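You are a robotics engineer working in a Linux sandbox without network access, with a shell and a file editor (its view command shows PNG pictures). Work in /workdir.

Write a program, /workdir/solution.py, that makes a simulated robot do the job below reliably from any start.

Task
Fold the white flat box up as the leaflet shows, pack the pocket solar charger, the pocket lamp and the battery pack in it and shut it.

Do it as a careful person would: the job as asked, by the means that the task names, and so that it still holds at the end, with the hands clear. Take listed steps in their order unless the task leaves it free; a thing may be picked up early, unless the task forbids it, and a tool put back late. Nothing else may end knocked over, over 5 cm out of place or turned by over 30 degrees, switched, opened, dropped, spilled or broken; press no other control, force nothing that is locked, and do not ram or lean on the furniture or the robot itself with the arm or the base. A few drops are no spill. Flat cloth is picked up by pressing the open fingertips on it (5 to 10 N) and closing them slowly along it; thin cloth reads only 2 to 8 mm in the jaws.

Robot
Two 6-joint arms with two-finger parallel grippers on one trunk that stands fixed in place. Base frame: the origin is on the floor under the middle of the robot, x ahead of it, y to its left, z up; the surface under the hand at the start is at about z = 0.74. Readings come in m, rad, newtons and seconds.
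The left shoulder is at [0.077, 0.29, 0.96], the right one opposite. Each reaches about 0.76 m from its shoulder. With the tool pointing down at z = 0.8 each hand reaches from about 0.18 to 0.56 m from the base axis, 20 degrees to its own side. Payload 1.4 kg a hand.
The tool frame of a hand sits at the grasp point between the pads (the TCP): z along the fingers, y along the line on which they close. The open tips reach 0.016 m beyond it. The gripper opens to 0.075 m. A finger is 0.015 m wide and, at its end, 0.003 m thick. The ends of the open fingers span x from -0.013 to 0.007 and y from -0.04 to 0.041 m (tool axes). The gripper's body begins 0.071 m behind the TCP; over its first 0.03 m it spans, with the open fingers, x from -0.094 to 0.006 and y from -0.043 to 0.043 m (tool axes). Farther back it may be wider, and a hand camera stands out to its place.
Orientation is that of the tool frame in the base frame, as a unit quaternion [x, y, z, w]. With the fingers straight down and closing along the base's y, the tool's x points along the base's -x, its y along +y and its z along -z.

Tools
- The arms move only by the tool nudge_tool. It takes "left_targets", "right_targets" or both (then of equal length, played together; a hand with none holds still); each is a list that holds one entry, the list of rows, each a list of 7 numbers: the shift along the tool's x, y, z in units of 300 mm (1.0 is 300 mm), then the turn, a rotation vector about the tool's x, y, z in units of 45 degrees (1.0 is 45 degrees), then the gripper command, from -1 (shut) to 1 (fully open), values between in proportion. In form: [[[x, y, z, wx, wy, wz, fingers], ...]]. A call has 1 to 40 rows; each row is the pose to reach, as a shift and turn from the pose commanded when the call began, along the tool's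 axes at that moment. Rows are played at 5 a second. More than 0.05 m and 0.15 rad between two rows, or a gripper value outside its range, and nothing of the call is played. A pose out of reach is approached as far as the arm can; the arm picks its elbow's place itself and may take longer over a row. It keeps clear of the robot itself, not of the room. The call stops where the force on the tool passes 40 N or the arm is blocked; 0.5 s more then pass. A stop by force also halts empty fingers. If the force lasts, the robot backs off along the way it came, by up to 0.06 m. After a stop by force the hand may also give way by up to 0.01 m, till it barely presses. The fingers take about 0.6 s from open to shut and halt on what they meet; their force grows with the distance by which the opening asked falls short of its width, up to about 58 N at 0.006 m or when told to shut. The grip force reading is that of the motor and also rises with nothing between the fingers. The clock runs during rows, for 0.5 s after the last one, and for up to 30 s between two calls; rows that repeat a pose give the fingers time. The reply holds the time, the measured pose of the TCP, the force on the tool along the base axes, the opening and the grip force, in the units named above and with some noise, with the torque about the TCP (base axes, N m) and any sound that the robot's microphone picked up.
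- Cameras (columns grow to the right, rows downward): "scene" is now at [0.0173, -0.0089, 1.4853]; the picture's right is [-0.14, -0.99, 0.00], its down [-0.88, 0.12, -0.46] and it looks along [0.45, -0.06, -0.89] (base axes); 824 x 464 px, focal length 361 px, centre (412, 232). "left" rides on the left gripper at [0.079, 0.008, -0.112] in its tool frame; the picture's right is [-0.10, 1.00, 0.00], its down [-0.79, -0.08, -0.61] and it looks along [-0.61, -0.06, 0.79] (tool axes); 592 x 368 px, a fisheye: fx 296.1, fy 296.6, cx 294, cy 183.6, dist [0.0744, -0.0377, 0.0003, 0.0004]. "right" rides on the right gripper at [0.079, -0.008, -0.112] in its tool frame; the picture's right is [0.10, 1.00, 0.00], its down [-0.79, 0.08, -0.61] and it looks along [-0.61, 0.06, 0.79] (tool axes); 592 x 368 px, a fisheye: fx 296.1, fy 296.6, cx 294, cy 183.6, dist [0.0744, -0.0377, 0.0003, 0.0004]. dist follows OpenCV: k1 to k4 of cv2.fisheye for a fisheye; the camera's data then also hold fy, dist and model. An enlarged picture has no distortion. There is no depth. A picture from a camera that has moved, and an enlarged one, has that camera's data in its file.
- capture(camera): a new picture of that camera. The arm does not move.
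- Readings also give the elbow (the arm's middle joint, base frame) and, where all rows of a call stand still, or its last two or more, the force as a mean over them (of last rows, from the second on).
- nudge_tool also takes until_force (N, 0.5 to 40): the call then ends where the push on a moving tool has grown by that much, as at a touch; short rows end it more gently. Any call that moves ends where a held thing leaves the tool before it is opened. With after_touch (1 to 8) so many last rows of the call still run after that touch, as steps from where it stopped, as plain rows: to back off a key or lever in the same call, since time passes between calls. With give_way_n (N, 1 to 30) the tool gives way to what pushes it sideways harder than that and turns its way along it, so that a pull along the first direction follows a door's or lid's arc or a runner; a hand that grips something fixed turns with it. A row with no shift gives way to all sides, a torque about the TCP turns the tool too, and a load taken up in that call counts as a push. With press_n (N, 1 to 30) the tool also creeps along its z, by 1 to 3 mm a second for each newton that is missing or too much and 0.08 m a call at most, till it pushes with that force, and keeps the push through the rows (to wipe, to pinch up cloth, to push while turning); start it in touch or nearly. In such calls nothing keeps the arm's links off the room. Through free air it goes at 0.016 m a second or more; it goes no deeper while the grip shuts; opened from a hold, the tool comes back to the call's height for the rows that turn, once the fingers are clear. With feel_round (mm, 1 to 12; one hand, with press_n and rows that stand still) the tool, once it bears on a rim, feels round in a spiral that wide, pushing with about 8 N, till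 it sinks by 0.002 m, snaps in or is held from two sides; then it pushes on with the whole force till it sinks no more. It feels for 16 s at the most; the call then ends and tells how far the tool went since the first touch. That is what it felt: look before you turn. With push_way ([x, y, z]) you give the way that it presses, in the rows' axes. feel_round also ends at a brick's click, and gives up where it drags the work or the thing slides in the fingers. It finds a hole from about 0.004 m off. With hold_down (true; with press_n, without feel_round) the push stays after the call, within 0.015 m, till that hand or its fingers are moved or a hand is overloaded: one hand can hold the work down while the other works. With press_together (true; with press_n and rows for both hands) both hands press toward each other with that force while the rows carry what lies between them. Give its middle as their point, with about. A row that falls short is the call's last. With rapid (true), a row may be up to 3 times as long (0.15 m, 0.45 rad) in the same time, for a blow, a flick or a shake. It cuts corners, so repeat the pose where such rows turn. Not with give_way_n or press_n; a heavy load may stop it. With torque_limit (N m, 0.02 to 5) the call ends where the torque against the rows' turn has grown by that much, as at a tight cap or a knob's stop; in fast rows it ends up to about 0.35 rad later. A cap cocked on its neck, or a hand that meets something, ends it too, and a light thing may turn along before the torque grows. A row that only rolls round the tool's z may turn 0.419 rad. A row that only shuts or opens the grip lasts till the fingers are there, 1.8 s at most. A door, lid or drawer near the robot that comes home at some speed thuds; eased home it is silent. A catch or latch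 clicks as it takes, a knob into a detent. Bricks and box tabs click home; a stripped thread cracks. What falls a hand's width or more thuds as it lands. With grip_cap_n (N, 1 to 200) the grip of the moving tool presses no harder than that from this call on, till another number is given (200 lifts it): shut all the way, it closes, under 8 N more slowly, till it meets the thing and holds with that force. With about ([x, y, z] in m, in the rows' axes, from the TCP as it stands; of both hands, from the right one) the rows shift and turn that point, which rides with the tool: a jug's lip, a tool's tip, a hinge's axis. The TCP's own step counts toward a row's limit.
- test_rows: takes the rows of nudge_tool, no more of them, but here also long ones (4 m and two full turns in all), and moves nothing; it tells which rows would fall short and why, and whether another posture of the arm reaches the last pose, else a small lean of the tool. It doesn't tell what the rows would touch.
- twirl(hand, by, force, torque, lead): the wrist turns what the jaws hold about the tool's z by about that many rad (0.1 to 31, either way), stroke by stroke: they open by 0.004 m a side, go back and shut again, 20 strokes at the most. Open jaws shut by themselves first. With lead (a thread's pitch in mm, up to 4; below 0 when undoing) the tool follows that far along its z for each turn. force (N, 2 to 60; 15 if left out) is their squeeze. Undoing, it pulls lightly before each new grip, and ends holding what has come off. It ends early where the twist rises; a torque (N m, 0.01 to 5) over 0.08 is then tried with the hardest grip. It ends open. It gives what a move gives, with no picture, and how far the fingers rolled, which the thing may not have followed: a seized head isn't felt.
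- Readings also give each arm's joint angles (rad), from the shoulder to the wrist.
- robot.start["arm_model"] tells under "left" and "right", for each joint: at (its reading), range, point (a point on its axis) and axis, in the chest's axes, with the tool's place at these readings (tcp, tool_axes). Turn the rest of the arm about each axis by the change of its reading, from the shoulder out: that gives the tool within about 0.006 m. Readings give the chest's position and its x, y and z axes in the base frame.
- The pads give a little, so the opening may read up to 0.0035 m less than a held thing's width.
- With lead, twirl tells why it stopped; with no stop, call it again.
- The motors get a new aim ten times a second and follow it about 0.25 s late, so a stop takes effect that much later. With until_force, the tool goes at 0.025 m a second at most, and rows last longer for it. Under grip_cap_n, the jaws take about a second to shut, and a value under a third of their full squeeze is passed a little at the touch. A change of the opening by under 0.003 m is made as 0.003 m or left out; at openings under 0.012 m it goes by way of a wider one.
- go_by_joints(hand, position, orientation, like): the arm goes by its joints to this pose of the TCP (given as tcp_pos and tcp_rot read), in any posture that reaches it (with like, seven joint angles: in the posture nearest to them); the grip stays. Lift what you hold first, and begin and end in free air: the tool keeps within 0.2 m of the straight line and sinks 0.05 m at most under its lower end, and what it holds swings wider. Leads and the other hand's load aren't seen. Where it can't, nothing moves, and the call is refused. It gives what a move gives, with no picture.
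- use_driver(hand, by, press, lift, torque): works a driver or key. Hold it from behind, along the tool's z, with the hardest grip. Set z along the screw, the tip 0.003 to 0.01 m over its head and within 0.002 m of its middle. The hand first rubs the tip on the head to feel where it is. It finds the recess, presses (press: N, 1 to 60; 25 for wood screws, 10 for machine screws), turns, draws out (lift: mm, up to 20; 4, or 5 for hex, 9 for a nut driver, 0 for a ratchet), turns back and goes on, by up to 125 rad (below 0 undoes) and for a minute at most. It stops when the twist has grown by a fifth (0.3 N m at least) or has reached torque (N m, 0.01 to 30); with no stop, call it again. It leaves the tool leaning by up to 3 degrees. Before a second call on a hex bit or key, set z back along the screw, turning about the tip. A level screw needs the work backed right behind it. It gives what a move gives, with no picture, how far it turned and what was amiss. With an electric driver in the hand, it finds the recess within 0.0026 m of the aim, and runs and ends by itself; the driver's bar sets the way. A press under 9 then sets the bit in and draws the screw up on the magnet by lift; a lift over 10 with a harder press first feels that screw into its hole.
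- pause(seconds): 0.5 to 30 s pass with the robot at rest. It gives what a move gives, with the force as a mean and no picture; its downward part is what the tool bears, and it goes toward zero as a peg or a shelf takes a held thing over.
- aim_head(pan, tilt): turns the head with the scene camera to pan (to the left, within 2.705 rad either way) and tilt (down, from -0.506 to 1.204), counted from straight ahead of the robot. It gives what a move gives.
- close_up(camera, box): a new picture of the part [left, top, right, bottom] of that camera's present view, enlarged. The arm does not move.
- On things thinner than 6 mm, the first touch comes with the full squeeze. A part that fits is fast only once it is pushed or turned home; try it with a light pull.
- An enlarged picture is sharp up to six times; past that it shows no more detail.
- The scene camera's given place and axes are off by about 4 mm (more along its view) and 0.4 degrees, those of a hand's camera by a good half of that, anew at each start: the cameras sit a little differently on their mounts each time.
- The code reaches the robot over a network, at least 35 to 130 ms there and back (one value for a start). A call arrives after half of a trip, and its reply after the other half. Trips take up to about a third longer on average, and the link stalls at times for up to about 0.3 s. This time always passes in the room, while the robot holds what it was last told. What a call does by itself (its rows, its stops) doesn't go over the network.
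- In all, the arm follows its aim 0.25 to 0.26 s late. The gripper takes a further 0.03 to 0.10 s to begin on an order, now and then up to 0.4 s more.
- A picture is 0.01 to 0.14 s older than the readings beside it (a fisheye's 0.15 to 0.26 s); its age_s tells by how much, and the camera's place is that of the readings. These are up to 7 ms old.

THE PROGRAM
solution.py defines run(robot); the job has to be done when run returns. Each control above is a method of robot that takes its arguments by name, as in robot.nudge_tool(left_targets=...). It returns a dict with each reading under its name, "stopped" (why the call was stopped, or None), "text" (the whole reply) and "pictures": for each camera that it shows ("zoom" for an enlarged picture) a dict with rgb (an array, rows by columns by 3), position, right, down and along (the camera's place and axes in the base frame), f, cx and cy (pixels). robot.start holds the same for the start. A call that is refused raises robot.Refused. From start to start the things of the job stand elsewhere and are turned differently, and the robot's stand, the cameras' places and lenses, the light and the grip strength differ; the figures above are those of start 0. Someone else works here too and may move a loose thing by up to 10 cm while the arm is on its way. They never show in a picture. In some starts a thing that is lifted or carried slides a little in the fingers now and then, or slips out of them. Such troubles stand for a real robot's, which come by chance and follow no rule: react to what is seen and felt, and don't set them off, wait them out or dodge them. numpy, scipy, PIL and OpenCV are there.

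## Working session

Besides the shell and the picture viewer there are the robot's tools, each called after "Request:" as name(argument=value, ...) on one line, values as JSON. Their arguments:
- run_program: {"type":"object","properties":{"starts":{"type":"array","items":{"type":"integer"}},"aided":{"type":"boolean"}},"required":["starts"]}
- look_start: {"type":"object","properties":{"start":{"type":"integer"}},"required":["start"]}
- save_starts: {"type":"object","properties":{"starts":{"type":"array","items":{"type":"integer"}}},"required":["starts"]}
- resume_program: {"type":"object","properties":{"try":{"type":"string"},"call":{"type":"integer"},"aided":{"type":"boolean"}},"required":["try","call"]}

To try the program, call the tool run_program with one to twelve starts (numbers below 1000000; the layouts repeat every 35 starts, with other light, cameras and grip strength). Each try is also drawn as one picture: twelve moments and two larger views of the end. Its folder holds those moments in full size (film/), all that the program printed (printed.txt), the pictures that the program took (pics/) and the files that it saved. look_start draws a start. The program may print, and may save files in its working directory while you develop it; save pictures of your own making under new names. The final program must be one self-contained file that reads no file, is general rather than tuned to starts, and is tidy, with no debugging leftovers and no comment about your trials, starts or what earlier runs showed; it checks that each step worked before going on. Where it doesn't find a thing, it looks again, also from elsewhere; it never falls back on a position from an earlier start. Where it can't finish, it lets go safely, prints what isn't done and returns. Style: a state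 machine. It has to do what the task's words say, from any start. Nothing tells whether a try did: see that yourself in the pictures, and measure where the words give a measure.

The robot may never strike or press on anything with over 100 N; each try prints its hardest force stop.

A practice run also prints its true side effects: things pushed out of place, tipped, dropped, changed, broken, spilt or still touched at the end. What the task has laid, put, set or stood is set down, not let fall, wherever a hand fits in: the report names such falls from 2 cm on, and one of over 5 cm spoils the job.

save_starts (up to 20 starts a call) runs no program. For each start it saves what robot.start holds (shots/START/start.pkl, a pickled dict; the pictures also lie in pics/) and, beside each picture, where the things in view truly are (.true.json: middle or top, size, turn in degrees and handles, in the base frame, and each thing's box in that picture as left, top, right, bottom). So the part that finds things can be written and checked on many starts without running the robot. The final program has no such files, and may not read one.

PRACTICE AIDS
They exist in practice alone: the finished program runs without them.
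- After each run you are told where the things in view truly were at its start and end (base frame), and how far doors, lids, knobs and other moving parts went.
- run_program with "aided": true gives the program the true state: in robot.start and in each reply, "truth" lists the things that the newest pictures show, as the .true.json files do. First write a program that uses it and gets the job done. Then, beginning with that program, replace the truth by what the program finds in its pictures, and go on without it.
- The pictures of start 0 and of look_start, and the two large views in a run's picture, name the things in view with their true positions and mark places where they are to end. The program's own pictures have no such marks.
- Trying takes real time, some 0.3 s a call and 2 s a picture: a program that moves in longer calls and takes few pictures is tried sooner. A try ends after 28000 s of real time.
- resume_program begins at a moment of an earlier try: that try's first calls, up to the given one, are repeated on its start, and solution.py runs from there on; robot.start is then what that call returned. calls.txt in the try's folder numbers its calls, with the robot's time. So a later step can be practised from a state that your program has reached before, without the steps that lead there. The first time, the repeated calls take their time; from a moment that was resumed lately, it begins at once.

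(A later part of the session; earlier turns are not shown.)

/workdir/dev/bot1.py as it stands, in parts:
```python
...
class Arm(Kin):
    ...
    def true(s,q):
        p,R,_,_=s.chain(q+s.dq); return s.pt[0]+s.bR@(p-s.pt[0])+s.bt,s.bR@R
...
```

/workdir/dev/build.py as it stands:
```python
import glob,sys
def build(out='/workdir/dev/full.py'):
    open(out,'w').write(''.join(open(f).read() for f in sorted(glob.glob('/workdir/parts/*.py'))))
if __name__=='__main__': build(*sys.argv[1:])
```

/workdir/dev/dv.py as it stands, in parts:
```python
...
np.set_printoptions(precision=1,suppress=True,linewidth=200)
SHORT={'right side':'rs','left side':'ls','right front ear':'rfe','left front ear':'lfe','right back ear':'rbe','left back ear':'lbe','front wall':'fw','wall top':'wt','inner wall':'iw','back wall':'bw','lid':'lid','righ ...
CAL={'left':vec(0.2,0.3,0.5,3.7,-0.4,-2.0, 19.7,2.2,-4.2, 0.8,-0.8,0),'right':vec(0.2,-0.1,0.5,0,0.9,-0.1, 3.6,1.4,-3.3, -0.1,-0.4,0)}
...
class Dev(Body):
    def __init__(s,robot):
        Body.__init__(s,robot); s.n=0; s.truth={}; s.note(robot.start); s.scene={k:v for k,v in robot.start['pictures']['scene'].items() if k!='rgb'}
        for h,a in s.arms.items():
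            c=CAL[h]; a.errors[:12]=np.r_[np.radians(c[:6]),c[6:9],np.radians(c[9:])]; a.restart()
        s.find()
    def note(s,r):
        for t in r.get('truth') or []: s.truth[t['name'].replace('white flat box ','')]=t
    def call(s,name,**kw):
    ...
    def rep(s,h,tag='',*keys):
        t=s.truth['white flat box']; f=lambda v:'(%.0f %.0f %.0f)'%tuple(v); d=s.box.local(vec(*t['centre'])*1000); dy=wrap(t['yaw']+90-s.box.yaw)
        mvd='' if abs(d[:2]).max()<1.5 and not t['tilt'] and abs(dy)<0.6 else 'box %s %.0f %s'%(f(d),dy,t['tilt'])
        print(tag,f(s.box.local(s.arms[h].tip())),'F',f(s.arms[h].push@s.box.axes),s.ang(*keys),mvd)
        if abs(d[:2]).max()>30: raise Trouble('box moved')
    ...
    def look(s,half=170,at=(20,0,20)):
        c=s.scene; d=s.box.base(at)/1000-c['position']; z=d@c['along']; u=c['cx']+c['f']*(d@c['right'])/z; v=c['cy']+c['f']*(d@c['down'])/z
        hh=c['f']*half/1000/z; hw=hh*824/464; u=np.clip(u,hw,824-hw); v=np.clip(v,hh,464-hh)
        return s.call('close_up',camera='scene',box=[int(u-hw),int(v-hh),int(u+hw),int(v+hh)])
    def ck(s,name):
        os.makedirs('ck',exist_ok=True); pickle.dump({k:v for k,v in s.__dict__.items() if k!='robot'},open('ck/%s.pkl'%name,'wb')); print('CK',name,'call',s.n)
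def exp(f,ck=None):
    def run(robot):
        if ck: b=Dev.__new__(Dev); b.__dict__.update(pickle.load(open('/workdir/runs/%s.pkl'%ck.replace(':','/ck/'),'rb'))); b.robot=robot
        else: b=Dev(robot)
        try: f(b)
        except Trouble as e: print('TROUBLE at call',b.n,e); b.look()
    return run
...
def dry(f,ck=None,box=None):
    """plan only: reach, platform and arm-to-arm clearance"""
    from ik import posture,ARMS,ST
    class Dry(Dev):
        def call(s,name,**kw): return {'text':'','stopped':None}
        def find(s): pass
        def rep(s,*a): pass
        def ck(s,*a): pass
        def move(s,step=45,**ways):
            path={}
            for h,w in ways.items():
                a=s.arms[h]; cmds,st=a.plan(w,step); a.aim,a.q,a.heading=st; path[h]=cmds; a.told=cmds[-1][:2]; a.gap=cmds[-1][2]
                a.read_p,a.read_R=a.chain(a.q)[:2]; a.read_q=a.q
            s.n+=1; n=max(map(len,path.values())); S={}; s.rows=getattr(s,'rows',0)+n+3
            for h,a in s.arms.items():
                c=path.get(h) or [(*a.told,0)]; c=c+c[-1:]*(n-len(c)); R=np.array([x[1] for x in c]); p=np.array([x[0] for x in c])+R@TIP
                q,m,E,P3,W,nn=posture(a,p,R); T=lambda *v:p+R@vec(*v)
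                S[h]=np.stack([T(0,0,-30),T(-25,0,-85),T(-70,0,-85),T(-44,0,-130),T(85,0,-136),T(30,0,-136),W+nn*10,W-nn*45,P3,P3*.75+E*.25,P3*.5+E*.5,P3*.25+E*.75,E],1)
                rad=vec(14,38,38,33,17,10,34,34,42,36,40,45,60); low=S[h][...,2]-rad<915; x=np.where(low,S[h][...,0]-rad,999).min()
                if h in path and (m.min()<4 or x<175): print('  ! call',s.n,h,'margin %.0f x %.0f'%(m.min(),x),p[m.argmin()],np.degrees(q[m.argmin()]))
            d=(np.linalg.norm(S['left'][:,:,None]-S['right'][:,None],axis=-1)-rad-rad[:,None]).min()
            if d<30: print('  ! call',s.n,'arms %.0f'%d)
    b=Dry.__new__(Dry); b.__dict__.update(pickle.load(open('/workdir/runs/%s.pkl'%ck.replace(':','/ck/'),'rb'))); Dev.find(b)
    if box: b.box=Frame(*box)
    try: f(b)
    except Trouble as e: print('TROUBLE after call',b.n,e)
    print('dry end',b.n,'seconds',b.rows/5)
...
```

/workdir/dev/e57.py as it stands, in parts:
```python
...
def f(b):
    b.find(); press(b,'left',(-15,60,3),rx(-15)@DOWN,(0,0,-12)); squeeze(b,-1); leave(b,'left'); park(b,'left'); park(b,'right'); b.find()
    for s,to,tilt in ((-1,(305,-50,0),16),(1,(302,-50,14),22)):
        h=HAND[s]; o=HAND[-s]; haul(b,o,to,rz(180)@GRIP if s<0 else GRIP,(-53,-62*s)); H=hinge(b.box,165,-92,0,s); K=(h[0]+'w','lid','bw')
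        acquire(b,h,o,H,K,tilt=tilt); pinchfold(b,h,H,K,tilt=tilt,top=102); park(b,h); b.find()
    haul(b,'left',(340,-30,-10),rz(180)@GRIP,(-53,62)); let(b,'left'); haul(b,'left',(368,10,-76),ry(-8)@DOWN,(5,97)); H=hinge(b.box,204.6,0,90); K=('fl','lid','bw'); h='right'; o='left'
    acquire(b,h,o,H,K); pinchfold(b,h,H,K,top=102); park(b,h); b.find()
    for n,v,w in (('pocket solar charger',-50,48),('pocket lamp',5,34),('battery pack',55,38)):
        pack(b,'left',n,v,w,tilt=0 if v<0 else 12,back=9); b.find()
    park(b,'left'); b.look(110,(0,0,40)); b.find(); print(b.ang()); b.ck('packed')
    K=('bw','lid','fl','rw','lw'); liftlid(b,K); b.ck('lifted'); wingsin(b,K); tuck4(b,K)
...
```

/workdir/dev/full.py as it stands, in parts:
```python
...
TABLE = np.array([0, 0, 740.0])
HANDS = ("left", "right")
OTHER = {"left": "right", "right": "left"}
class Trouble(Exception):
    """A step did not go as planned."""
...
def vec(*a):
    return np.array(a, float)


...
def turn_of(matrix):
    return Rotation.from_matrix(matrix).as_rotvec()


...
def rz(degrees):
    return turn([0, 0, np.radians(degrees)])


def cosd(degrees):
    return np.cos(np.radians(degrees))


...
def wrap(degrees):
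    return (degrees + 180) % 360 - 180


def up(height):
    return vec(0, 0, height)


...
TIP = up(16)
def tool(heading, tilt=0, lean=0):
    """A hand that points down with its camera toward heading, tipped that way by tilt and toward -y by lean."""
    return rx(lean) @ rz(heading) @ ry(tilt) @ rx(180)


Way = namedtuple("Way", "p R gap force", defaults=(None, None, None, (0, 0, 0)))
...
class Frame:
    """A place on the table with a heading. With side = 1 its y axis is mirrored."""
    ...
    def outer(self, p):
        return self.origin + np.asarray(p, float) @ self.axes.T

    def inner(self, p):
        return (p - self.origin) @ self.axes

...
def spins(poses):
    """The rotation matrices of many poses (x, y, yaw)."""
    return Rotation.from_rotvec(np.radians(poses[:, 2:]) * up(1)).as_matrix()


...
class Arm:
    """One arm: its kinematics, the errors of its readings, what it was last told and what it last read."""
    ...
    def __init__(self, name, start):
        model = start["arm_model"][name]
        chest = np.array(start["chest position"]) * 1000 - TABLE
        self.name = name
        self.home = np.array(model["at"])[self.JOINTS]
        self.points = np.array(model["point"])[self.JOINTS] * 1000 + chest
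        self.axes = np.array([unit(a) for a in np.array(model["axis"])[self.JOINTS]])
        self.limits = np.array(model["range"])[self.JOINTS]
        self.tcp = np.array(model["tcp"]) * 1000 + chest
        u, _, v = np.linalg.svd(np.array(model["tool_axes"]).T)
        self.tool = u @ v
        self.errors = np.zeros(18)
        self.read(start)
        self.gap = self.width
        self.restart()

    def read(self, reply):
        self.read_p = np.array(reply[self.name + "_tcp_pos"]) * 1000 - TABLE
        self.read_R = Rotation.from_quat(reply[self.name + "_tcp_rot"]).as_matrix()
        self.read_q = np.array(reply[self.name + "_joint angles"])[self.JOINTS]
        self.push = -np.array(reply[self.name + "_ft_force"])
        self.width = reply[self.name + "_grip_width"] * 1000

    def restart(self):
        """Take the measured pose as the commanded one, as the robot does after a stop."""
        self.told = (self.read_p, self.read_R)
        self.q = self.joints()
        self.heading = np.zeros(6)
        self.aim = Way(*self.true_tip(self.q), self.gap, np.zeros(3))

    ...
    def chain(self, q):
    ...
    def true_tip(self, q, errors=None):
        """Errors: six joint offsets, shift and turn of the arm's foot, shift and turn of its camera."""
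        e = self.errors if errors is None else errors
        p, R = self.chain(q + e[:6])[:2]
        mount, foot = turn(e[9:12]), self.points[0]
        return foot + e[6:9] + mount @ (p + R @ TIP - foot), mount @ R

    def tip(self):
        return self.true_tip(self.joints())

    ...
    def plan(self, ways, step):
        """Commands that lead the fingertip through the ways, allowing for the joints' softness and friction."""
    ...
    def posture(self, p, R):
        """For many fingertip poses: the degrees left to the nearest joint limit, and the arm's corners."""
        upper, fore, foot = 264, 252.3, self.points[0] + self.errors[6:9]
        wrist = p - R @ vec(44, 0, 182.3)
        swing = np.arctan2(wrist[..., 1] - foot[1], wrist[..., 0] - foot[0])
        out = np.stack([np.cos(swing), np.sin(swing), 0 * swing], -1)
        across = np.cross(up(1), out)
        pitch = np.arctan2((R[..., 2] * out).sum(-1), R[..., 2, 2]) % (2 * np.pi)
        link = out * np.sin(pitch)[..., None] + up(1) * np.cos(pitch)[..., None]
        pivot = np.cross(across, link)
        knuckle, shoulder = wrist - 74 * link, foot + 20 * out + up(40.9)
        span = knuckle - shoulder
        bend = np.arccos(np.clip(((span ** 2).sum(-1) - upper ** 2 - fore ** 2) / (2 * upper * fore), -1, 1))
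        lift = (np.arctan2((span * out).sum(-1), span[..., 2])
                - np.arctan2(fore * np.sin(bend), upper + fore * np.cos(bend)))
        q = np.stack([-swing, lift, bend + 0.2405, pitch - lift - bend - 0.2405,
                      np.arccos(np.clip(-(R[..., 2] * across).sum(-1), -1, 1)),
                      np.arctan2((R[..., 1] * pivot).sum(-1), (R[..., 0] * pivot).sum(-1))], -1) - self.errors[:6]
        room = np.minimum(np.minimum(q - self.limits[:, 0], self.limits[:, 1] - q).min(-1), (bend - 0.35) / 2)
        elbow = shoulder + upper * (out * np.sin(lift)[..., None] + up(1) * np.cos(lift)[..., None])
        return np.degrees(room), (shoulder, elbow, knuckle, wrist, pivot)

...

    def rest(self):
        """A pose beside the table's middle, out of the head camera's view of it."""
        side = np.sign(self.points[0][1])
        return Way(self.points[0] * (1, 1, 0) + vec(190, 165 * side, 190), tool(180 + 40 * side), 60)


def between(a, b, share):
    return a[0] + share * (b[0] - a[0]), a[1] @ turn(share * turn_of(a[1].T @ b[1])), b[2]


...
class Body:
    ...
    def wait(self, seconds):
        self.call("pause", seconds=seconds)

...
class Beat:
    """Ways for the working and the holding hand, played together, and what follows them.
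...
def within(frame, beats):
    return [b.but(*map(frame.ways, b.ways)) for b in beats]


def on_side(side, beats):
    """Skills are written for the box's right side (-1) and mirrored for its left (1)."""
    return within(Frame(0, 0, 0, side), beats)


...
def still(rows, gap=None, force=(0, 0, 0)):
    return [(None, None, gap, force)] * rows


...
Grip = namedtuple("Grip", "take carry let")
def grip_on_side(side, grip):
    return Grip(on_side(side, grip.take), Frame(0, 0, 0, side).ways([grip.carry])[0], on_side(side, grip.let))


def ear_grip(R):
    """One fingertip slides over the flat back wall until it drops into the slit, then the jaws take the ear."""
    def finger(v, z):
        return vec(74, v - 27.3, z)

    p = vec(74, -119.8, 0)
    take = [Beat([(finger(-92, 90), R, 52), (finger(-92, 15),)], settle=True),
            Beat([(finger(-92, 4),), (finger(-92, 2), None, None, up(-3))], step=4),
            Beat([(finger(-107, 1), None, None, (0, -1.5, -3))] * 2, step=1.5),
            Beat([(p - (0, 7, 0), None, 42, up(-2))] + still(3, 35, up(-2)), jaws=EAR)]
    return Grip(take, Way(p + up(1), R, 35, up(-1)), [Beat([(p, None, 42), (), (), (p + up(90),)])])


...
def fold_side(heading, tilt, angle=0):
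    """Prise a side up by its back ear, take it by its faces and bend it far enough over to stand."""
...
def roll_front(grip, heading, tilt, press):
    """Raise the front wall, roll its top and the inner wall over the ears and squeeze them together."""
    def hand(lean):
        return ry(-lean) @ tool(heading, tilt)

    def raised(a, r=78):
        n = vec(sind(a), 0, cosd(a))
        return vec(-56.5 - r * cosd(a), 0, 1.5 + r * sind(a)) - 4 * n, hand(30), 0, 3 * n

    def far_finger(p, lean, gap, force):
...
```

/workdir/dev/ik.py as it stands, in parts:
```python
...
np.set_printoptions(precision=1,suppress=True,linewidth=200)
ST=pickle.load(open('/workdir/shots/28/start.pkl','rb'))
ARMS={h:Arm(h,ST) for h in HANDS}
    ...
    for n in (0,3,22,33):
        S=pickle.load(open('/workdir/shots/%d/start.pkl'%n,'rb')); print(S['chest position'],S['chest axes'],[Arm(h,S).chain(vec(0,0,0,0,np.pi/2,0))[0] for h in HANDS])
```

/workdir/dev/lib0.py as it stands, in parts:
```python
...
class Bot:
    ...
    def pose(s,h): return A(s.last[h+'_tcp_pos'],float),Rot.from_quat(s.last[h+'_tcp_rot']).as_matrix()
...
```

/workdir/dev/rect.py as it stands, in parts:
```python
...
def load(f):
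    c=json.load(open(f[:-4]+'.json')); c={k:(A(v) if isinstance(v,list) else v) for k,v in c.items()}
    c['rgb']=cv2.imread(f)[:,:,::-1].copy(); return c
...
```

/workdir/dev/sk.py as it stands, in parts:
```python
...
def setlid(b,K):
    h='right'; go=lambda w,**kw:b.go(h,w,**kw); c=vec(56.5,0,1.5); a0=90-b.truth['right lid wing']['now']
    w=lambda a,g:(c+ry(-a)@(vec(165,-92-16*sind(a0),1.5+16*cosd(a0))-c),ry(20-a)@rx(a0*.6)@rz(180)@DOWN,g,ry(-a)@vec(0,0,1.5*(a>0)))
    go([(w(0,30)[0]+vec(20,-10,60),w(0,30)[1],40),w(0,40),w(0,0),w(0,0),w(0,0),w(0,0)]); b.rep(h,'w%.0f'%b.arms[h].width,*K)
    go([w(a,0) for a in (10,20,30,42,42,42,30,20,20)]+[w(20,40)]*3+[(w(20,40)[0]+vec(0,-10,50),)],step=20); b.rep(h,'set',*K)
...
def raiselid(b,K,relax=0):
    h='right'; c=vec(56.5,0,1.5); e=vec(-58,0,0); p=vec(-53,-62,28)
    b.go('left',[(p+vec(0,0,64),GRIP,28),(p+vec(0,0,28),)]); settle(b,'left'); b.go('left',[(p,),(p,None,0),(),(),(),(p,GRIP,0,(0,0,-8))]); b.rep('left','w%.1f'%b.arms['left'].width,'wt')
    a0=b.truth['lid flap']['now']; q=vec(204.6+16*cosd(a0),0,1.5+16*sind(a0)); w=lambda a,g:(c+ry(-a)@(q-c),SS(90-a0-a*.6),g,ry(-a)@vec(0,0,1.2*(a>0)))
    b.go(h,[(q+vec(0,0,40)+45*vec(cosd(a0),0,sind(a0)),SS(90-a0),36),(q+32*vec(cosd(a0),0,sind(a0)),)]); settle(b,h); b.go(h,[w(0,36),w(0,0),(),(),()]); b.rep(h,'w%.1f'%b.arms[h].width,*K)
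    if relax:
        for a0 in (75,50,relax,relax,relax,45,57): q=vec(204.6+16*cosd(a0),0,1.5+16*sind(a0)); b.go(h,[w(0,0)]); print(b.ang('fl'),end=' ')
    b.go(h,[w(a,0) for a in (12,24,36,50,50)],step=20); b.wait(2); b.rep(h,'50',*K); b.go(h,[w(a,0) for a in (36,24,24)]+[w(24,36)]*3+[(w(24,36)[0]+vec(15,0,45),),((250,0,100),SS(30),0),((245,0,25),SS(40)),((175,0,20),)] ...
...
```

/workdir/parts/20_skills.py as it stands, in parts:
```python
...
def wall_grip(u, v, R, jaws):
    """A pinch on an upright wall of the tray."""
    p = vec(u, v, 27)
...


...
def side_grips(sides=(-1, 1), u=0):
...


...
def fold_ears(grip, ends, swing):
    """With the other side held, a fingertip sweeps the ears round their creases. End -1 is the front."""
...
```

```bash
cd /workdir; python3 - <<'E'
import re
s=open('parts/10_base.py').read()
s=s.replace('''        """For many fingertip poses: the degrees left to the nearest joint limit, and the arm's corners."""''','''        """For many fingertip poses: the joints, the degrees left to their nearest limit, and the arm's corners."""''')
s=s.replace('''        return np.degrees(room), (shoulder, elbow, knuckle, wrist, pivot)''','''        return q, np.degrees(room), (shoulder, elbow, knuckle, wrist, pivot)''')
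s=s.replace('''    def rest(self):''','''    def figure(self):
        """The balls as the arm stands now."""
        p, R = self.tip()
        return self.balls(p, R, self.width, self.posture(p, R)[2])

    def rest(self):''')
s=s.replace('''def between(a, b, share):''','''def apart(a, b):
    """The room between two arms, given by their balls."""
    distance = np.linalg.norm(a[..., :, None, :] - b[..., None, :, :], axis=-1)
    return (distance - Arm.RADII - Arm.RADII[:, None]).min((-1, -2))


def between(a, b, share):''')
open('parts/10_base.py','w').write(s)
E
cat > parts/25_play.py <<'E'


def item_grip(width, tilt, back):
    """A grip across a thing that lies along its frame's x axis."""
    R = tool(180 * back, tilt)
    p = rz(180 * back) @ vec(9, 0, 4)
    take = [Beat([(p + up(75), R, width + 22), (p + up(34),)], settle=True),
            Beat([(p,)] + still(4, width - 5), step=12, jaws=(width - 4.5, width + 2.5))]
    return Grip(take, Way(p + up(25), R, width - 5),
                [Beat([(p + up(12),), (p + up(2),), ()], step=8), Beat(still(3, width + 7) + [(p + up(75),)], step=25)])


class Hands(Body):
    """Plays skills, and finds ways through free air between them."""

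    def __init__(self, robot):
        super().__init__(robot)
        self.room = None

    def sweep(self, hand, q, stops, gap):
        """Fingertip poses along which the joints turn evenly from stop to stop, never dipping between them."""
        arm, ways = self.arms[hand], []
        for stop in stops:
            goal, low = arm.posture(stop.p, stop.R)[0], min(arm.true_tip(q)[0][2], stop.p[2])
            for share in np.linspace(0, 1, int(abs(goal - q).max() / 0.12) + 2)[1:-1]:
                p, R = arm.true_tip(q + share * (goal - q))
                ways.append(Way(np.maximum(p, (-np.inf, -np.inf, low)), R, gap))
            ways.append(Way(stop.p, stop.R, gap))
            q = goal
        return ways

    def route(self, hand, goal, over=110):
        """The ways from where a hand is to a pose, over the things on the table and clear of the other arm."""
        arm, other = self.arms[hand], self.arms[OTHER[hand]].figure()
        here = arm.aim
        if np.linalg.norm((goal.p - here.p)[:2]) < 40 and np.linalg.norm(turn_of(here.R.T @ goal.R)) < 0.5:
            return [goal]
        ends = [Way(np.maximum(w.p, (-np.inf, -np.inf, over)), w.R) for w in (here, goal)]
        ends = [high if arm.posture(high.p, high.R)[1] > 1 else w for high, w in zip(ends, (here, goal))]
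        rest, best = arm.rest(), None
        detours = [[]] + [[Way(rest.p + shift, rest.R)] for shift in ((0, 0, 0), (60, 0, 0), (0, 0, 90), (90, 0, 90))]
        for detour in detours:
            ways = [Way(ends[0].p, here.R)] + self.sweep(hand, arm.posture(ends[0].p, here.R)[0], detour + ends[1:], goal.gap)
            p, R = np.array([w.p for w in ways]), np.array([w.R for w in ways])
            _, joints, corners = arm.posture(p, R)
            balls = arm.balls(p, R, 50, corners)
            room = min(apart(balls, other).min() - 10, 10 * joints.min(), self.room.clearance(balls).min())
            if best is None or room > best[0] + 3:
                best = room, ways
            if room > 15:
                break
        if best[0] < -15:
            raise Trouble("the %s hand finds no free way" % hand)
        return best[1] + [goal]

    def go(self, hand, goal):
        self.move({hand: self.route(hand, goal)})
        self.arms[hand].parked = False

    def park(self, *hands):
        for hand in hands or HANDS:
            if not self.arms[hand].parked:
                self.go(hand, self.arms[hand].rest())
                self.arms[hand].parked = True

    def play(self, beats, worker):
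        for beat in beats:
            ways = {h: w for h, w in zip((worker, OTHER[worker]), beat.ways) if w}
            for hand, (first, *_) in ways.items():
                if self.arms[hand].parked:
                    self.go(hand, first)
            self.move(ways, beat.step)
            if beat.settle:
                self.settle(list(ways))
            if beat.wait:
                self.wait(beat.wait)
            hand = next(iter(ways))
            if beat.jaws and not beat.jaws[0] <= self.arms[hand].width <= beat.jaws[1]:
                raise Trouble("the %s jaws read %.1f mm" % (hand, self.arms[hand].width))
            if beat.leave:
                self.park(hand)
E
sed -i 's/        self.gap = self.width\n        self.restart()/X/' parts/10_base.py
python3 - <<'E'
s=open('/workdir/parts/10_base.py').read()
s=s.replace('''        self.gap = self.width
        self.restart()''','''        self.gap, self.parked = self.width, False
        self.restart()''')
open('/workdir/parts/10_base.py','w').write(s)
E
cat > dev/hz.py <<'E'
"""dev harness on top of parts/"""
import sys,os,pickle; sys.path.insert(0,'/workdir/dev')
from full import *
np.set_printoptions(precision=1,suppress=True,linewidth=200)
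SHORT={'right side':'rs','left side':'ls','right front ear':'rfe','left front ear':'lfe','right back ear':'rbe','left back ear':'lbe','front wall':'fw','wall top':'wt','inner wall':'iw','back wall':'bw','lid':'lid','right lid wing':'rw','left lid wing':'lw','lid flap':'fl'}
CAL={'left':vec(0.2,0.3,0.5,3.7,-0.4,-2.0, 19.7,2.2,-4.2, 0.8,-0.8,0),'right':vec(0.2,-0.1,0.5,0,0.9,-0.1, 3.6,1.4,-3.3, -0.1,-0.4,0)}
class NoRoom:
    def clearance(s,balls):
        low=balls[...,2]-Arm.RADII<175
        return np.where(low,balls[...,0]-Arm.RADII-160,999).min(-1)
class Dev(Hands):
    def __init__(s,robot,cal=True):
        Hands.__init__(s,robot); s.n=0; s.truth={}; s.note(robot.start); s.scene={k:v for k,v in robot.start['pictures']['scene'].items() if k!='rgb'}
        s.room=NoRoom()
        for h,a in s.arms.items():
            c=CAL[h]*cal; a.errors[:12]=np.r_[np.radians(c[:6]),c[6:9],np.radians(c[9:])]; a.restart()
        s.find()
    def note(s,r):
        for t in r.get('truth') or []: s.truth[t['name'].replace('white flat box ','')]=t
    def call(s,name,**kw):
        r=Hands.call(s,name,**kw); s.n+=1; s.note(r); s.clock=r.get('clock',0)
        if r.get('stopped'): print(' STOP',s.n,r['stopped'][:90])
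        for l in r['text'].split('\n'):
            if any(k in l.lower() for k in('click','sound','thud')): print(' TEXT',l[:200])
        return r
    def find(s):
        t=s.truth['white flat box']; s.box=Frame(t['centre'][0]*1000,t['centre'][1]*1000,wrap(t['yaw']+90))
    def item(s,name):
        t=s.truth[name]; return Frame(t['centre'][0]*1000,t['centre'][1]*1000,wrap(t['yaw']+90))
    def ang(s,*keys):
        a={SHORT[k]:t['now'] for k,t in s.truth.items() if k in SHORT}
        return ' '.join('%s %.0f'%(k,a[k]) for k in (keys or a) if k in a and (keys or abs(a[k])>1))
    def rep(s,tag='',*keys):
        t=s.truth['white flat box']; f=lambda v:'(%.0f %.0f %.0f)'%tuple(v); d=s.box.inner(vec(*t['centre'])*1000-TABLE); dy=wrap(t['yaw']+90-s.box.pose[2])
        mvd='' if abs(d[:2]).max()<1.5 and not t['tilt'] and abs(dy)<0.6 else 'box %s %.0f %s'%(f(d),dy,t['tilt'])
        print(tag,'t%.0f'%s.clock,' '.join('%s%s F%s w%.1f'%(h[0],f(s.box.inner(a.tip()[0])),f(a.push@s.box.axes),a.width) for h,a in s.arms.items() if not a.parked),s.ang(*keys),mvd)
    def do(s,beats,hand,side=-1,v=True,keys=()):
        for i,b in enumerate(within(s.box,on_side(side,beats))):
            try: s.play([b],hand)
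            finally:
                if v: s.rep(' %d'%i,*keys)
    def look(s,half=170,at=(20,0,20)):
        c=s.scene; d=(s.box.outer(at)+TABLE)/1000-c['position']; z=d@c['along']; u=c['cx']+c['f']*(d@c['right'])/z; v=c['cy']+c['f']*(d@c['down'])/z
        hh=c['f']*half/1000/z; hw=hh*824/464; u=np.clip(u,hw,824-hw); v=np.clip(v,hh,464-hh)
        return s.call('close_up',camera='scene',box=[int(u-hw),int(v-hh),int(u+hw),int(v+hh)])
    def ck(s,name):
        os.makedirs('ck',exist_ok=True); pickle.dump({k:v for k,v in s.__dict__.items() if k!='robot'},open('ck/%s.pkl'%name,'wb')); print('CK',name,'call',s.n)
def exp(f,ck=None):
    def run(robot):
        if ck: b=Dev.__new__(Dev); b.__dict__.update(pickle.load(open('/workdir/runs/%s.pkl'%ck.replace(':','/ck/'),'rb'))); b.robot=robot
        else: b=Dev(robot)
        try: f(b)
        except Trouble as e: print('TROUBLE at call',b.n,e); b.look()
    return run
class FakeRobot:
    """follows the commands exactly"""
    class Refused(Exception): pass
    def __init__(s,start): s.start=start
def dry(f,ck=None,shot=28):
    import json
    class Dry(Dev):
        def call(s,name,**kw): return {'text':'','stopped':None}
        def find(s):
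            if not hasattr(s,'box'): Dev.find(s)
        def rep(s,*a): pass
        def ck(s,*a): pass
        def settle(s,h): s.rows=getattr(s,'rows',0)+7
        def play(s,beats,w):
            for b in beats: b.jaws=None
            Dev.play(s,beats,w)
        def move(s,ways,step=45):
            path={}
            for h,w in ways.items():
                a=s.arms[h]; cmds,st=a.plan(w,step); a.aim,a.q,a.heading=st; a.told=cmds[-1][:2]; a.gap=a.width=cmds[-1][2]
                a.read_p,a.read_R=a.chain(a.q)[:2]; a.read_q=a.q; path[h]=cmds
            s.n+=1; n=max(map(len,path.values())); S={}; s.rows=getattr(s,'rows',0)+n+3
            for h,a in s.arms.items():
                c=path.get(h) or [(*a.told,0)]; c=c+c[-1:]*(n-len(c)); R=np.array([x[1] for x in c]); p=np.array([x[0] for x in c])+R@TIP
                q,m,co=a.posture(p,R); S[h]=a.balls(p,R,40,co); x=s.room.clearance(S[h]).min()
                if h in path and (m.min()<4 or x<15): print('  ! call',s.n,h,'margin %.0f x %.0f'%(m.min(),x),p[m.argmin()],np.degrees(q[m.argmin()]))
            d=apart(S['left'],S['right']).min()
            if d<25: print('  ! call',s.n,'arms %.0f'%d)
    if ck: b=Dry.__new__(Dry); b.__dict__.update(pickle.load(open('/workdir/runs/%s.pkl'%ck.replace(':','/ck/'),'rb')))
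    else:
        st=pickle.load(open('/workdir/shots/%d/start.pkl'%shot,'rb')); st['truth']=json.load(open('/workdir/shots/%d/pics/000_scene.true.json'%shot))['things']; b=Dry(FakeRobot(st))
    try: f(b)
    except Trouble as e: print('TROUBLE after call',b.n,e)
    print('dry end',b.n,'seconds',b.rows/5)
def both(name,f,ck=None):
    if name=='__main__': dry(f,ck)
    return exp(f,ck)
WIDTH={'pocket solar charger':48,'pocket lamp':34,'battery pack':38}
def carry(b,name,to,tilt,back,hand):
    g=item_grip(WIDTH[name],tilt,back); F=b.item(name)
    b.play(within(F,g.take),hand); T=Frame(*to); b.move({hand:F.ways([g.carry])+T.ways([g.carry])}); b.play(within(T,g.let),hand); b.arms[hand].parked=True
def haul(b,g,to,hand):
    b.play(within(b.box,g.take),hand); a=b.box.pose; d=vec(*to)-a; d[2]=wrap(d[2]); n=int(max(np.hypot(*d[:2])/20,abs(d[2])/6))+1
    b.move({hand:[Frame(*(a+d*k/n)).ways([g.carry])[0] for k in range(n+1)]}); b.box=Frame(*to); b.play(within(b.box,g.let),hand); b.rep('hauled'); b.find()
E
cat > solution.py <<'E'
import sys; sys.path.insert(0,'/workdir/dev')
from hz import *
def f(b):
    b.park(); b.call('capture',camera='scene')
    for n in WIDTH: print(n,b.item(n).pose)
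    carry(b,'pocket solar charger',(290,-420,-20),10,1,'right') if 0 else None
    carry(b,'pocket solar charger',(290,172,180),10,0,'left')
    carry(b,'pocket lamp',(380,178,0),10,1,'left'); b.arms['left'].parked=False; b.park()
    haul(b,grip_on_side(-1,ear_grip(tool(180,8))),(370,-70,0),'right'); b.park(); b.look(); b.ck('flat')
    b.do(fold_side(180,8),'right',keys=('rs','rbe')); b.park(); b.look(); b.find()
    b.do(fold_side(180,8),'left',1,keys=('ls','lbe')); b.park(); b.look(); b.find(); b.ck('sides')
run=both(__name__,f)
E
python3 dev/build.py; python3 solution.py
```

```text
pocket solar charger [356. 105. 146.]
pocket lamp [453. 107. -36.]
battery pack [548. 113.  64.]
  ! call 6 left margin 32 x -11 [280.3 157.8  36.3] [ 33.5   6.3 143.1  13.3  95.7  38. ]
  ! call 7 left margin 30 x -12 [278.2 158.   10.8] [ 33.7  12.  144.8   6.4  95.7  38.1]
  ! call 8 left margin 30 x -12 [278.2 158.   10.8] [ 33.7  12.  144.8   6.4  95.7  38.1]
  ! call 29 right margin 9 x -114 [ 438.7 -180.1   12.8] [-33.3  71.8  54.   78.5  45.3 -40.2]
  ! call 30 right margin 16 x -114 [ 440.4 -182.7   12.9] [-31.1  64.2  64.5  67.9  50.5 -34.6]
TROUBLE after call 33 the right hand cannot reach [ 370. -152.    9.]
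dry end 33 seconds 85.0
```

```bash
cd /workdir; cat > parts/30_plan.py <<'E'


# ---------------------------------------------------------------------------------------------------- the planning

class Task:
    """A skill given to one hand, with the poses that stand for it when places for the box are compared."""

    def __init__(self, beats, worker):
        self.beats, self.worker = beats, worker
        self.hands = (worker, OTHER[worker])
        self.poses, self.pairs = ([], []), set()
        last, index = [Way(), Way()], [None, None]
        for beat in beats:
            for i in range(max(map(len, beat.ways))):
                for role, ways in enumerate(beat.ways):
                    if i < len(ways):
                        last[role] = Way(*(old if new is None else new for old, new in zip(last[role], ways[i])))
                        index[role] = self.keep(role, last[role])
                if None not in index:
                    self.pairs.add(tuple(index))
            if beat.leave:
                index[0 if beat.ways[0] else 1] = None

    def keep(self, role, way):
        for i, known in enumerate(self.poses[role]):
            if np.linalg.norm(known.p - way.p) < 14 and np.trace(known.R.T @ way.R) > 1 + 2 * cosd(7):
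                return i
        self.poses[role].append(way)
        return len(self.poses[role]) - 1

    def ease(self, arms, room, places):
        """For many places of the box: the degrees left to the joints' limits, or less where room is short."""
        ease, alive, spin = np.full(len(places), 20.0), np.arange(len(places)), spins(places)

        def stance(role, i):
            way, arm = self.poses[role][i], arms[self.hands[role]]
            p, R = spin[alive] @ way.p + places[alive] * (1, 1, 0), spin[alive] @ way.R
            return (arm, p, R, way.gap, *arm.posture(p, R)[1:])

        def figure(role, i):
            arm, p, R, gap, _, corners = stance(role, i)
            return arm.balls(p, R, gap, corners)

        everyone = [(role, i) for role in (0, 1) for i in range(len(self.poses[role]))]
        tests = [lambda k=k: stance(*k)[4] for start in range(4) for k in everyone[start::4]]
        tests += [lambda k=k: room.clearance(figure(*k)) / 2 for k in everyone]
        tests += [lambda a=a, b=b: apart(figure(0, a), figure(1, b)) / 2 - 3 for a, b in self.pairs]
        for test in tests:
            if len(alive):
                ease[alive] = np.minimum(ease[alive], test())
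                alive = alive[ease[alive] > 0]
        return ease
E
python3 dev/build.py; cat > dev/maps.py <<'E'
from hz import *
import time,json
st=pickle.load(open('/workdir/shots/28/start.pkl','rb')); ARMS={h:Arm(h,st) for h in HANDS}
class NR:
    def clearance(s,balls):
        b=balls[...,:13,:]; r=Arm.RADII[:13]
        return np.where(b[...,2]-r<175,b[...,0]-r-160,999).min(-1)
XS,YS,TS=np.arange(240,581,20),np.arange(-360,221,20),np.arange(-180,180,10)
G=np.stack(np.meshgrid(XS,YS,TS,indexing='ij'),-1).reshape(-1,3).astype(float)
def fmap(tasks):
    E=np.array([t.ease(ARMS,NR(),G) for t in tasks.values()]); return E.reshape(len(tasks),len(XS),len(YS),len(TS))
def report(name,tasks,thr=5):
    t0=time.time(); E=fmap(tasks); B=E.max(0); print('==',name,'%.1fs'%(time.time()-t0),'cells',(B>thr).sum())
    for k,e in zip(tasks,E):
        if (e>thr).sum():
            i=np.unravel_index(e.argmax(),e.shape); ok=e>thr
            print('  ',k,ok.sum(),'only',(ok&((E>thr).sum(0)==1)).sum(),'best %.0f'%e.max(),(int(XS[i[0]]),int(YS[i[1]]),int(TS[i[2]])),'x',XS[ok.any((1,2))][[0,-1]],'y',YS[ok.any((0,2))][[0,-1]],'yaw',TS[ok.any((0,1))][[0,-1]])
    return B
def sheet(Bs,out,thr=5):
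    rows=[]
    for name,B in Bs.items():
        r=[]
        for k in range(0,36,2):
            e=B[::-1,::-1,k]; im=np.zeros(e.shape+(3,),np.uint8)+40; im[e>0]=(0,0,150); im[e>thr]=(0,160,220); im[e>10]=(0,200,0)
            im=cv2.resize(im,None,fx=3,fy=3,interpolation=0); im[:,int((YS[-1]-0)/20*3)+1]=120; im[int((XS[-1]-400)/20*3)+1]=120
            im=cv2.copyMakeBorder(im,12,1,1,1,0); cv2.putText(im,'%s %d'%(name if k==0 else '',TS[k]),(1,10),0,0.35,(255,255,255)); r.append(im)
        rows.append(np.hstack(r))
    cv2.imwrite(out,np.vstack(rows))
if __name__=='__main__':
    B={}
    B['side']=report('side',{(h,hd,t):Task(fold_side(hd,t),h) for h in HANDS for hd in (0,180) for t in (0,12,25,40)})
    sheet(B,'/workdir/pics/a.png')
E
cd dev; python3 maps.py
```

```text
== side 1.1s cells 3947
   ('left', 0, 0) 51 only 18 best 19 (380, 220, -180) x [340 440] y [ 40 220] yaw [-180  170]
   ('left', 0, 12) 211 only 52 best 20 (400, 80, 160) x [300 500] y [-60 220] yaw [-180  170]
   ('left', 0, 25) 438 only 72 best 20 (360, -80, 140) x [320 580] y [-180  220] yaw [-180  170]
   ('left', 0, 40) 777 only 473 best 20 (400, -140, 140) x [360 580] y [-240  220] yaw [-180  170]
   ('left', 180, 0) 12 only 6 best 11 (400, 180, -30) x [360 420] y [160 220] yaw [-30 -20]
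   ('left', 180, 12) 55 only 6 best 20 (420, 220, -20) x [300 480] y [ 80 220] yaw [-40   0]
   ('left', 180, 25) 186 only 46 best 20 (400, 220, -10) x [340 540] y [  0 220] yaw [-50   0]
   ('left', 180, 40) 342 only 221 best 20 (440, 120, -20) x [380 580] y [-60 220] yaw [-60   0]
   ('right', 0, 0) 50 only 23 best 18 (400, -320, -170) x [360 440] y [-360 -160] yaw [-180  170]
   ('right', 0, 12) 172 only 24 best 20 (420, -360, -180) x [360 520] y [-360  -80] yaw [-180  170]
   ('right', 0, 25) 413 only 79 best 20 (420, -360, 170) x [380 580] y [-360   40] yaw [-180  170]
   ('right', 0, 40) 605 only 328 best 20 (460, -360, -180) x [420 580] y [-360  100] yaw [-180  170]
   ('right', 180, 0) 271 only 82 best 20 (320, -240, 0) x [280 440] y [-360    0] yaw [-30  40]
   ('right', 180, 12) 533 only 53 best 20 (340, -300, 0) x [280 500] y [-360   80] yaw [-30  50]
   ('right', 180, 25) 917 only 125 best 20 (340, -140, 30) x [300 560] y [-360  120] yaw [-40  50]
   ('right', 180, 40) 1276 only 616 best 20 (360, -40, 20) x [320 580] y [-360  180] yaw [-40  60]
```

```bash
cd /workdir/dev; cat > m2.py <<'E'
from maps import *
B={}
B['side']=report('side',{(h,hd,t):Task(fold_side(hd,t),h) for h in HANDS for hd in (0,180) for t in (5,22,38)})
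B['e']=report('ears',{(h,hd,t,sw):Task(fold_ears(grip_on_side(1,wall_grip(0,-97,tool(hd,t),CARD)),(-1,1),sw),h) for h in HANDS for hd in (0,180) for t in (5,28) for sw in (-25,0,25)})
sheet(B,'/workdir/pics/a.png')
E
python3 m2.py
```

```text
== side 0.9s cells 3590
   ('left', 0, 5) 106 only 50 best 20 (400, 160, 170) x [320 480] y [-40 220] yaw [-180  170]
   ('left', 0, 22) 372 only 95 best 20 (380, -20, 150) x [320 580] y [-160  220] yaw [-180  170]
   ('left', 0, 38) 736 only 486 best 20 (400, -140, 140) x [360 580] y [-240  220] yaw [-180  170]
   ('left', 180, 5) 23 only 8 best 16 (400, 220, -20) x [340 440] y [140 220] yaw [-30 -10]
   ('left', 180, 22) 151 only 48 best 20 (400, 220, -10) x [320 540] y [ 20 220] yaw [-50   0]
   ('left', 180, 38) 326 only 228 best 20 (420, 200, -10) x [380 580] y [-40 220] yaw [-60   0]
   ('right', 0, 5) 100 only 50 best 20 (400, -360, -180) x [360 480] y [-360 -100] yaw [-180  170]
   ('right', 0, 22) 340 only 89 best 20 (420, -360, 170) x [380 580] y [-360   20] yaw [-180  170]
   ('right', 0, 38) 576 only 349 best 20 (460, -360, -180) x [420 580] y [-360  100] yaw [-180  170]
   ('right', 180, 5) 327 only 66 best 20 (320, -280, 0) x [280 460] y [-360   20] yaw [-30  50]
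   ('right', 180, 22) 837 only 150 best 20 (320, 0, 40) x [300 540] y [-360  100] yaw [-40  50]
   ('right', 180, 38) 1250 only 653 best 20 (360, -180, 10) x [320 580] y [-360  180] yaw [-50  60]
== ears 5.0s cells 2007
   ('left', 0, 5, -25) 276 only 19 best 11 (340, -140, -170) x [300 460] y [-160  140] yaw [-180  170]
   ('left', 0, 5, 0) 287 only 7 best 9 (340, -140, -170) x [300 460] y [-160  180] yaw [-180  170]
   ('left', 0, 5, 25) 414 only 104 best 11 (400, 100, 170) x [300 460] y [-140  220] yaw [-180  170]
   ('left', 0, 28, -25) 490 only 105 best 12 (480, 60, -150) x [340 520] y [-160  220] yaw [-180 -110]
   ('left', 0, 28, 0) 377 only 10 best 9 (480, 100, -150) x [340 520] y [-140  220] yaw [-180  170]
   ('left', 0, 28, 25) 366 only 21 best 11 (480, 100, -150) x [340 520] y [-140  220] yaw [-180  170]
   ('left', 180, 5, 0) 4 only 0 best 7 (400, 100, 160) x [360 400] y [ 80 100] yaw [160 160]
   ('left', 180, 28, 25) 120 only 60 best 8 (300, 80, 140) x [280 400] y [-60 200] yaw [130 160]
   ('right', 0, 5, -25) 152 only 27 best 9 (320, -180, 10) x [300 440] y [-220   80] yaw [10 50]
   ('right', 0, 5, 0) 12 only 0 best 7 (360, -40, 30) x [320 400] y [-100    0] yaw [20 40]
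   ('right', 0, 28, -25) 5 only 5 best 6 (300, -80, 50) x [300 320] y [-80 -40] yaw [50 50]
   ('right', 180, 5, -25) 390 only 61 best 11 (440, 20, -20) x [300 460] y [-200  140] yaw [-30  50]
   ('right', 180, 5, 0) 197 only 4 best 9 (340, 140, -10) x [300 460] y [-160  160] yaw [-40  20]
   ('right', 180, 5, 25) 279 only 19 best 11 (380, -20, -30) x [300 460] y [-140  160] yaw [-50  10]
   ('right', 180, 28, -25) 455 only 39 best 11 (480, -100, -30) x [340 520] y [-260  140] yaw [-60  30]
   ('right', 180, 28, 0) 400 only 12 best 9 (480, -100, -30) x [340 520] y [-240  140] yaw [-60  30]
   ('right', 180, 28, 25) 489 only 99 best 12 (480, -60, -30) x [340 520] y [-240  160] yaw [-70   0]
```

View /workdir/pics/a.png

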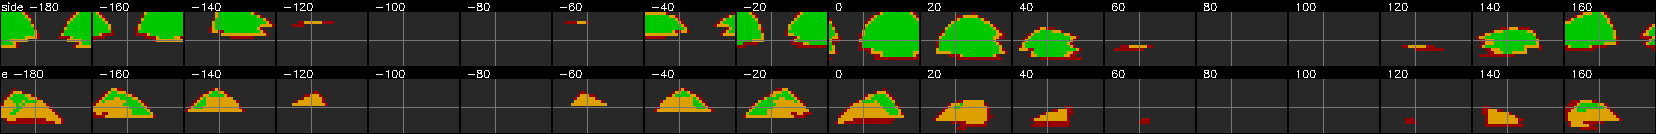

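```bash
cd /workdir; python3 - <<'E'
s=open('dev/hz.py').read()
s=s.replace('''        low=balls[...,2]-Arm.RADII<175
        return np.where(low,balls[...,0]-Arm.RADII-160,999).min(-1)''','''        b=balls[...,:13,:]; r=Arm.RADII[:13]
        return np.where(b[...,2]-r<175,b[...,0]-r-160,999).min(-1)''')
open('dev/hz.py','w').write(s)
E
cat > solution.py <<'E'
import sys; sys.path.insert(0,'/workdir/dev')
from hz import *
def f(b):
    b.park(); b.call('capture',camera='scene')
    carry(b,'pocket solar charger',(300,172,180),10,0,'left')
    carry(b,'pocket lamp',(390,178,0),10,1,'left'); b.arms['left'].parked=False; b.park()
    haul(b,grip_on_side(-1,ear_grip(tool(180,25))),(400,-70,0),'right'); b.park(); b.look(); b.ck('flat')
    b.do(fold_side(180,22),'right',keys=('rs','rbe')); b.park(); b.look(); b.find()
    haul(b,side_grips((-1,))[3],(420,-70,-20),'right'); b.park()
    b.do(fold_side(180,34),'left',1,keys=('ls','lbe')); b.park(); b.look(); b.find(); b.ck('sides')
run=both(__name__,f)
E
python3 solution.py
```

```text
  ! call 6 left margin 34 x -1 [290.5 158.3  36.3] [ 32.2   7.9 141.2  13.5  95.5  36.7]
  ! call 7 left margin 32 x -2 [288.4 158.4  10.7] [ 32.4  13.4 142.9   6.9  95.5  36.8]
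  ! call 8 left margin 32 x -2 [288.4 158.4  10.7] [ 32.4  13.4 142.9   6.9  95.5  36.8]
dry end 55 seconds 155.4
```

```bash
cd /workdir; sed -i "s/(300,172,180)/(320,172,180)/; s/(390,178,0)/(410,178,0)/" solution.py; python3 solution.py
```

```text
dry end 55 seconds 155.2
```

Request:
run_program(starts=[63], aided=true)

```text
start 63: the program ran to its end; ended at 169 s after 79 calls; force stops 0; side effects: none; picture: runs/084_start63/film.png
truly, at the start (base frame, m): white flat box middle [0.378, -0.088, 0.741], turned -90.0 degrees; pocket solar charger middle [0.356, 0.105, 0.748], turned 56.0 degrees; white flat box inside top [0.38, -0.088, 0.743], turned -90.0 degrees; pocket lamp middle [0.453, 0.107, 0.749], turned -126.0 degrees; battery pack middle [0.548, 0.113, 0.749], turned -26.0 degrees; white flat box front wall middle [0.299, -0.088, 0.741], turned to -0.0 degrees (shut 90.0, open 0.0); white flat box wall top middle [0.273, -0.088, 0.741], turned to -0.0 degrees (shut 90.0, open 0.0); white flat box inner wall middle [0.248, -0.088, 0.741], turned to -0.0 degrees (shut 90.0, open 0.0); white flat box right front ear middle [0.297, -0.207, 0.741], turned to -0.0 degrees (shut 90.0, open 0.0); white flat box right side middle [0.378, -0.207, 0.741], turned to 0.0 degrees (shut 90.0, open 0.0); white flat box left front ear middle [0.297, 0.031, 0.741], turned to -0.0 degrees (shut 90.0, open 0.0); white flat box back wall middle [0.458, -0.088, 0.741], turned to -0.0 degrees (shut 90.0, open 0.0); white flat box left side middle [0.378, 0.031, 0.741], turned to 0.0 degrees (shut 90.0, open 0.0); white flat box right back ear middle [0.457, -0.207, 0.741], turned to 0.0 degrees (shut 90.0, open 0.0); white flat box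 left back ear middle [0.457, 0.031, 0.741], turned to 0.0 degrees (shut 90.0, open 0.0); white flat box lid middle [0.532, -0.088, 0.741], turned to -0.0 degrees (shut 90.0, open 0.0)
truly, at the end (base frame, m): white flat box middle [0.333, -0.034, 0.745], turned -118.0 degrees; pocket solar charger middle [0.319, 0.172, 0.748], turned 90.0 degrees; white flat box inside top [0.335, -0.034, 0.747], turned -118.0 degrees; pocket lamp middle [0.408, 0.175, 0.749], turned -90.0 degrees; battery pack middle [0.548, 0.113, 0.749], turned -26.0 degrees; white flat box right back ear middle [0.354, -0.161, 0.77], turned to -9.3 degrees (shut 90.0, open 0.0); red plug middle [0.277, -0.782, 0.746], turned 0.0 degrees; white flat box right lid wing middle [0.421, -0.201, 0.742], turned to 1.4 degrees (shut 90.0, open 0.0); white flat box right side middle [0.286, -0.121, 0.767], turned to 82.2 degrees (shut 90.0, open 0.0); box leaflet middle [0.644, -0.478, 0.873], turned -90.0 degrees; white flat box left front ear middle [0.307, 0.095, 0.763], turned to -1.3 degrees (shut 90.0, open 0.0); white flat box right front ear middle [0.212, -0.088, 0.763], turned to -9.4 degrees (shut 90.0, open 0.0); green plug middle [0.307, -0.847, 0.746], turned 0.0 degrees
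truly, parts that move: white flat box front wall turns from 90 (shut) to 0 (open) degrees: -0 at the start, -0.1 to 4.7 on the way, 1 at the end; white flat box wall top turns from 90 (shut) to 0 (open) degrees: -0 at the start, -0 to 1.4 on the way, 1.1 at the end; white flat box inner wall turns from 90 (shut) to 0 (open) degrees: -0 at the start, -0 to -0 on the way, -0 at the end; white flat box right front ear turns from 90 (shut) to 0 (open) degrees: -0 at the start, -25.8 to -0 on the way, -9.4 at the end; white flat box right side turns from 90 (shut) to 0 (open) degrees: 0 at the start, 0 to 147.6 on the way, 82.2 at the end; white flat box left front ear turns from 90 (shut) to 0 (open) degrees: -0 at the start, -7.4 to 0.8 on the way, -1.3 at the end; white flat box back wall turns from 90 (shut) to 0 (open) degrees: -0 at the start, -16.4 to 0.3 on the way, -9 at the end; white flat box left side turns from 90 (shut) to 0 (open) degrees: 0 at the start, 0 to 138.2 on the way, 78.3 at the end
hauled t55 r(74 -120 93) F(0 1 0) w42.2 rs 1 box (-7 -6 2) 1 0
CK flat call 31
 0 t69 r(74 -120 15) F(2 0 0) w52.2 rs 1 rbe 0 
 1 t71 r(73 -121 3) F(-1 -1 -4) w52.2 rs 1 rbe 0 
 2 t74 r(74 -128 2) F(0 -2 -4) w52.4 rs 1 rbe 0 
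 3 t75 r(73 -125 1) F(1 2 -2) w38.4 rs 2 rbe -0 box (-0 -4 1) -1 0
 4 t79 r(73 -112 19) F(0 -0 -2) w38.4 rs 52 rbe 1 box (1 -1 1) -1 0
 5 t82 r(74 -100 54) F(-0 0 1) w42.4 rs 24 rbe -0 box (-3 8 2) -1 0
 6 t86 r(2 -159 19) F(0 -0 0) w42.4 rs 24 rbe -0 box (-3 8 2) -1 0
 7 t87 r(-1 -106 19) F(-1 2 0) w42.4 rs 24 rbe -0 box (-3 8 2) -1 0
 8 t90 r(-0 -99 19) F(-1 -1 -2) w2.0 rs 43 rbe -0 box (-2 19 2) -1 0
 9 t96 r(-0 -69 14) F(0 -2 -5) w2.2 rs 148 rbe -26 box (-4 8 2) 0 0
 10 t100 r(0 -95 99) F(1 0 1) w30.0 rs 82 rbe -9 box (-3 0 1) 1 0
hauled t120 r(-1 -96 97) F(-2 -2 1) w36.0 rfe -9 rs 82 rbe -9 box (-3 -0 1) 1 0
 0 t134 l(73 118 13) F(-1 -0 0) w52.0 ls 0 lbe 0 
 1 t135 l(73 118 5) F(1 -0 -7) w52.0 ls 0 lbe 0 
 2 t138 l(74 127 4) F(-1 1 -2) w52.2 ls 0 lbe 0 
 3 t139 l(73 123 4) F(2 -1 -3) w38.2 ls 1 lbe -0 box (1 3 1) 0 0
 4 t144 l(74 110 21) F(1 -1 -1) w38.2 ls 51 lbe 0 box (3 0 1) 1 0
 5 t146 l(69 101 50) F(-2 1 1) w42.2 ls 24 lbe -1 box (-3 -16 19) 2 9
 6 t150 l(-0 159 19) F(1 -0 -1) w42.2 ls 24 lbe 1 box (-44 28 11) 16 5
 7 t152 l(2 110 19) F(1 -1 -1) w42.2 ls 24 lbe 3 box (-45 10 10) 16 4
 8 t154 l(-1 106 10) F(0 0 0) w2.2 ls 43 lbe 6 box (-49 -5 5) 14 3
 9 t161 l(17 69 23) F(-1 -3 -8) w2.4 ls 138 lbe -2 box (-55 -24 12) 0 6
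 10 t164 l(1 96 98) F(1 -0 1) w30.0 ls 78 lbe -0 box (-91 6 5) -9 2
CK sides call 79
```

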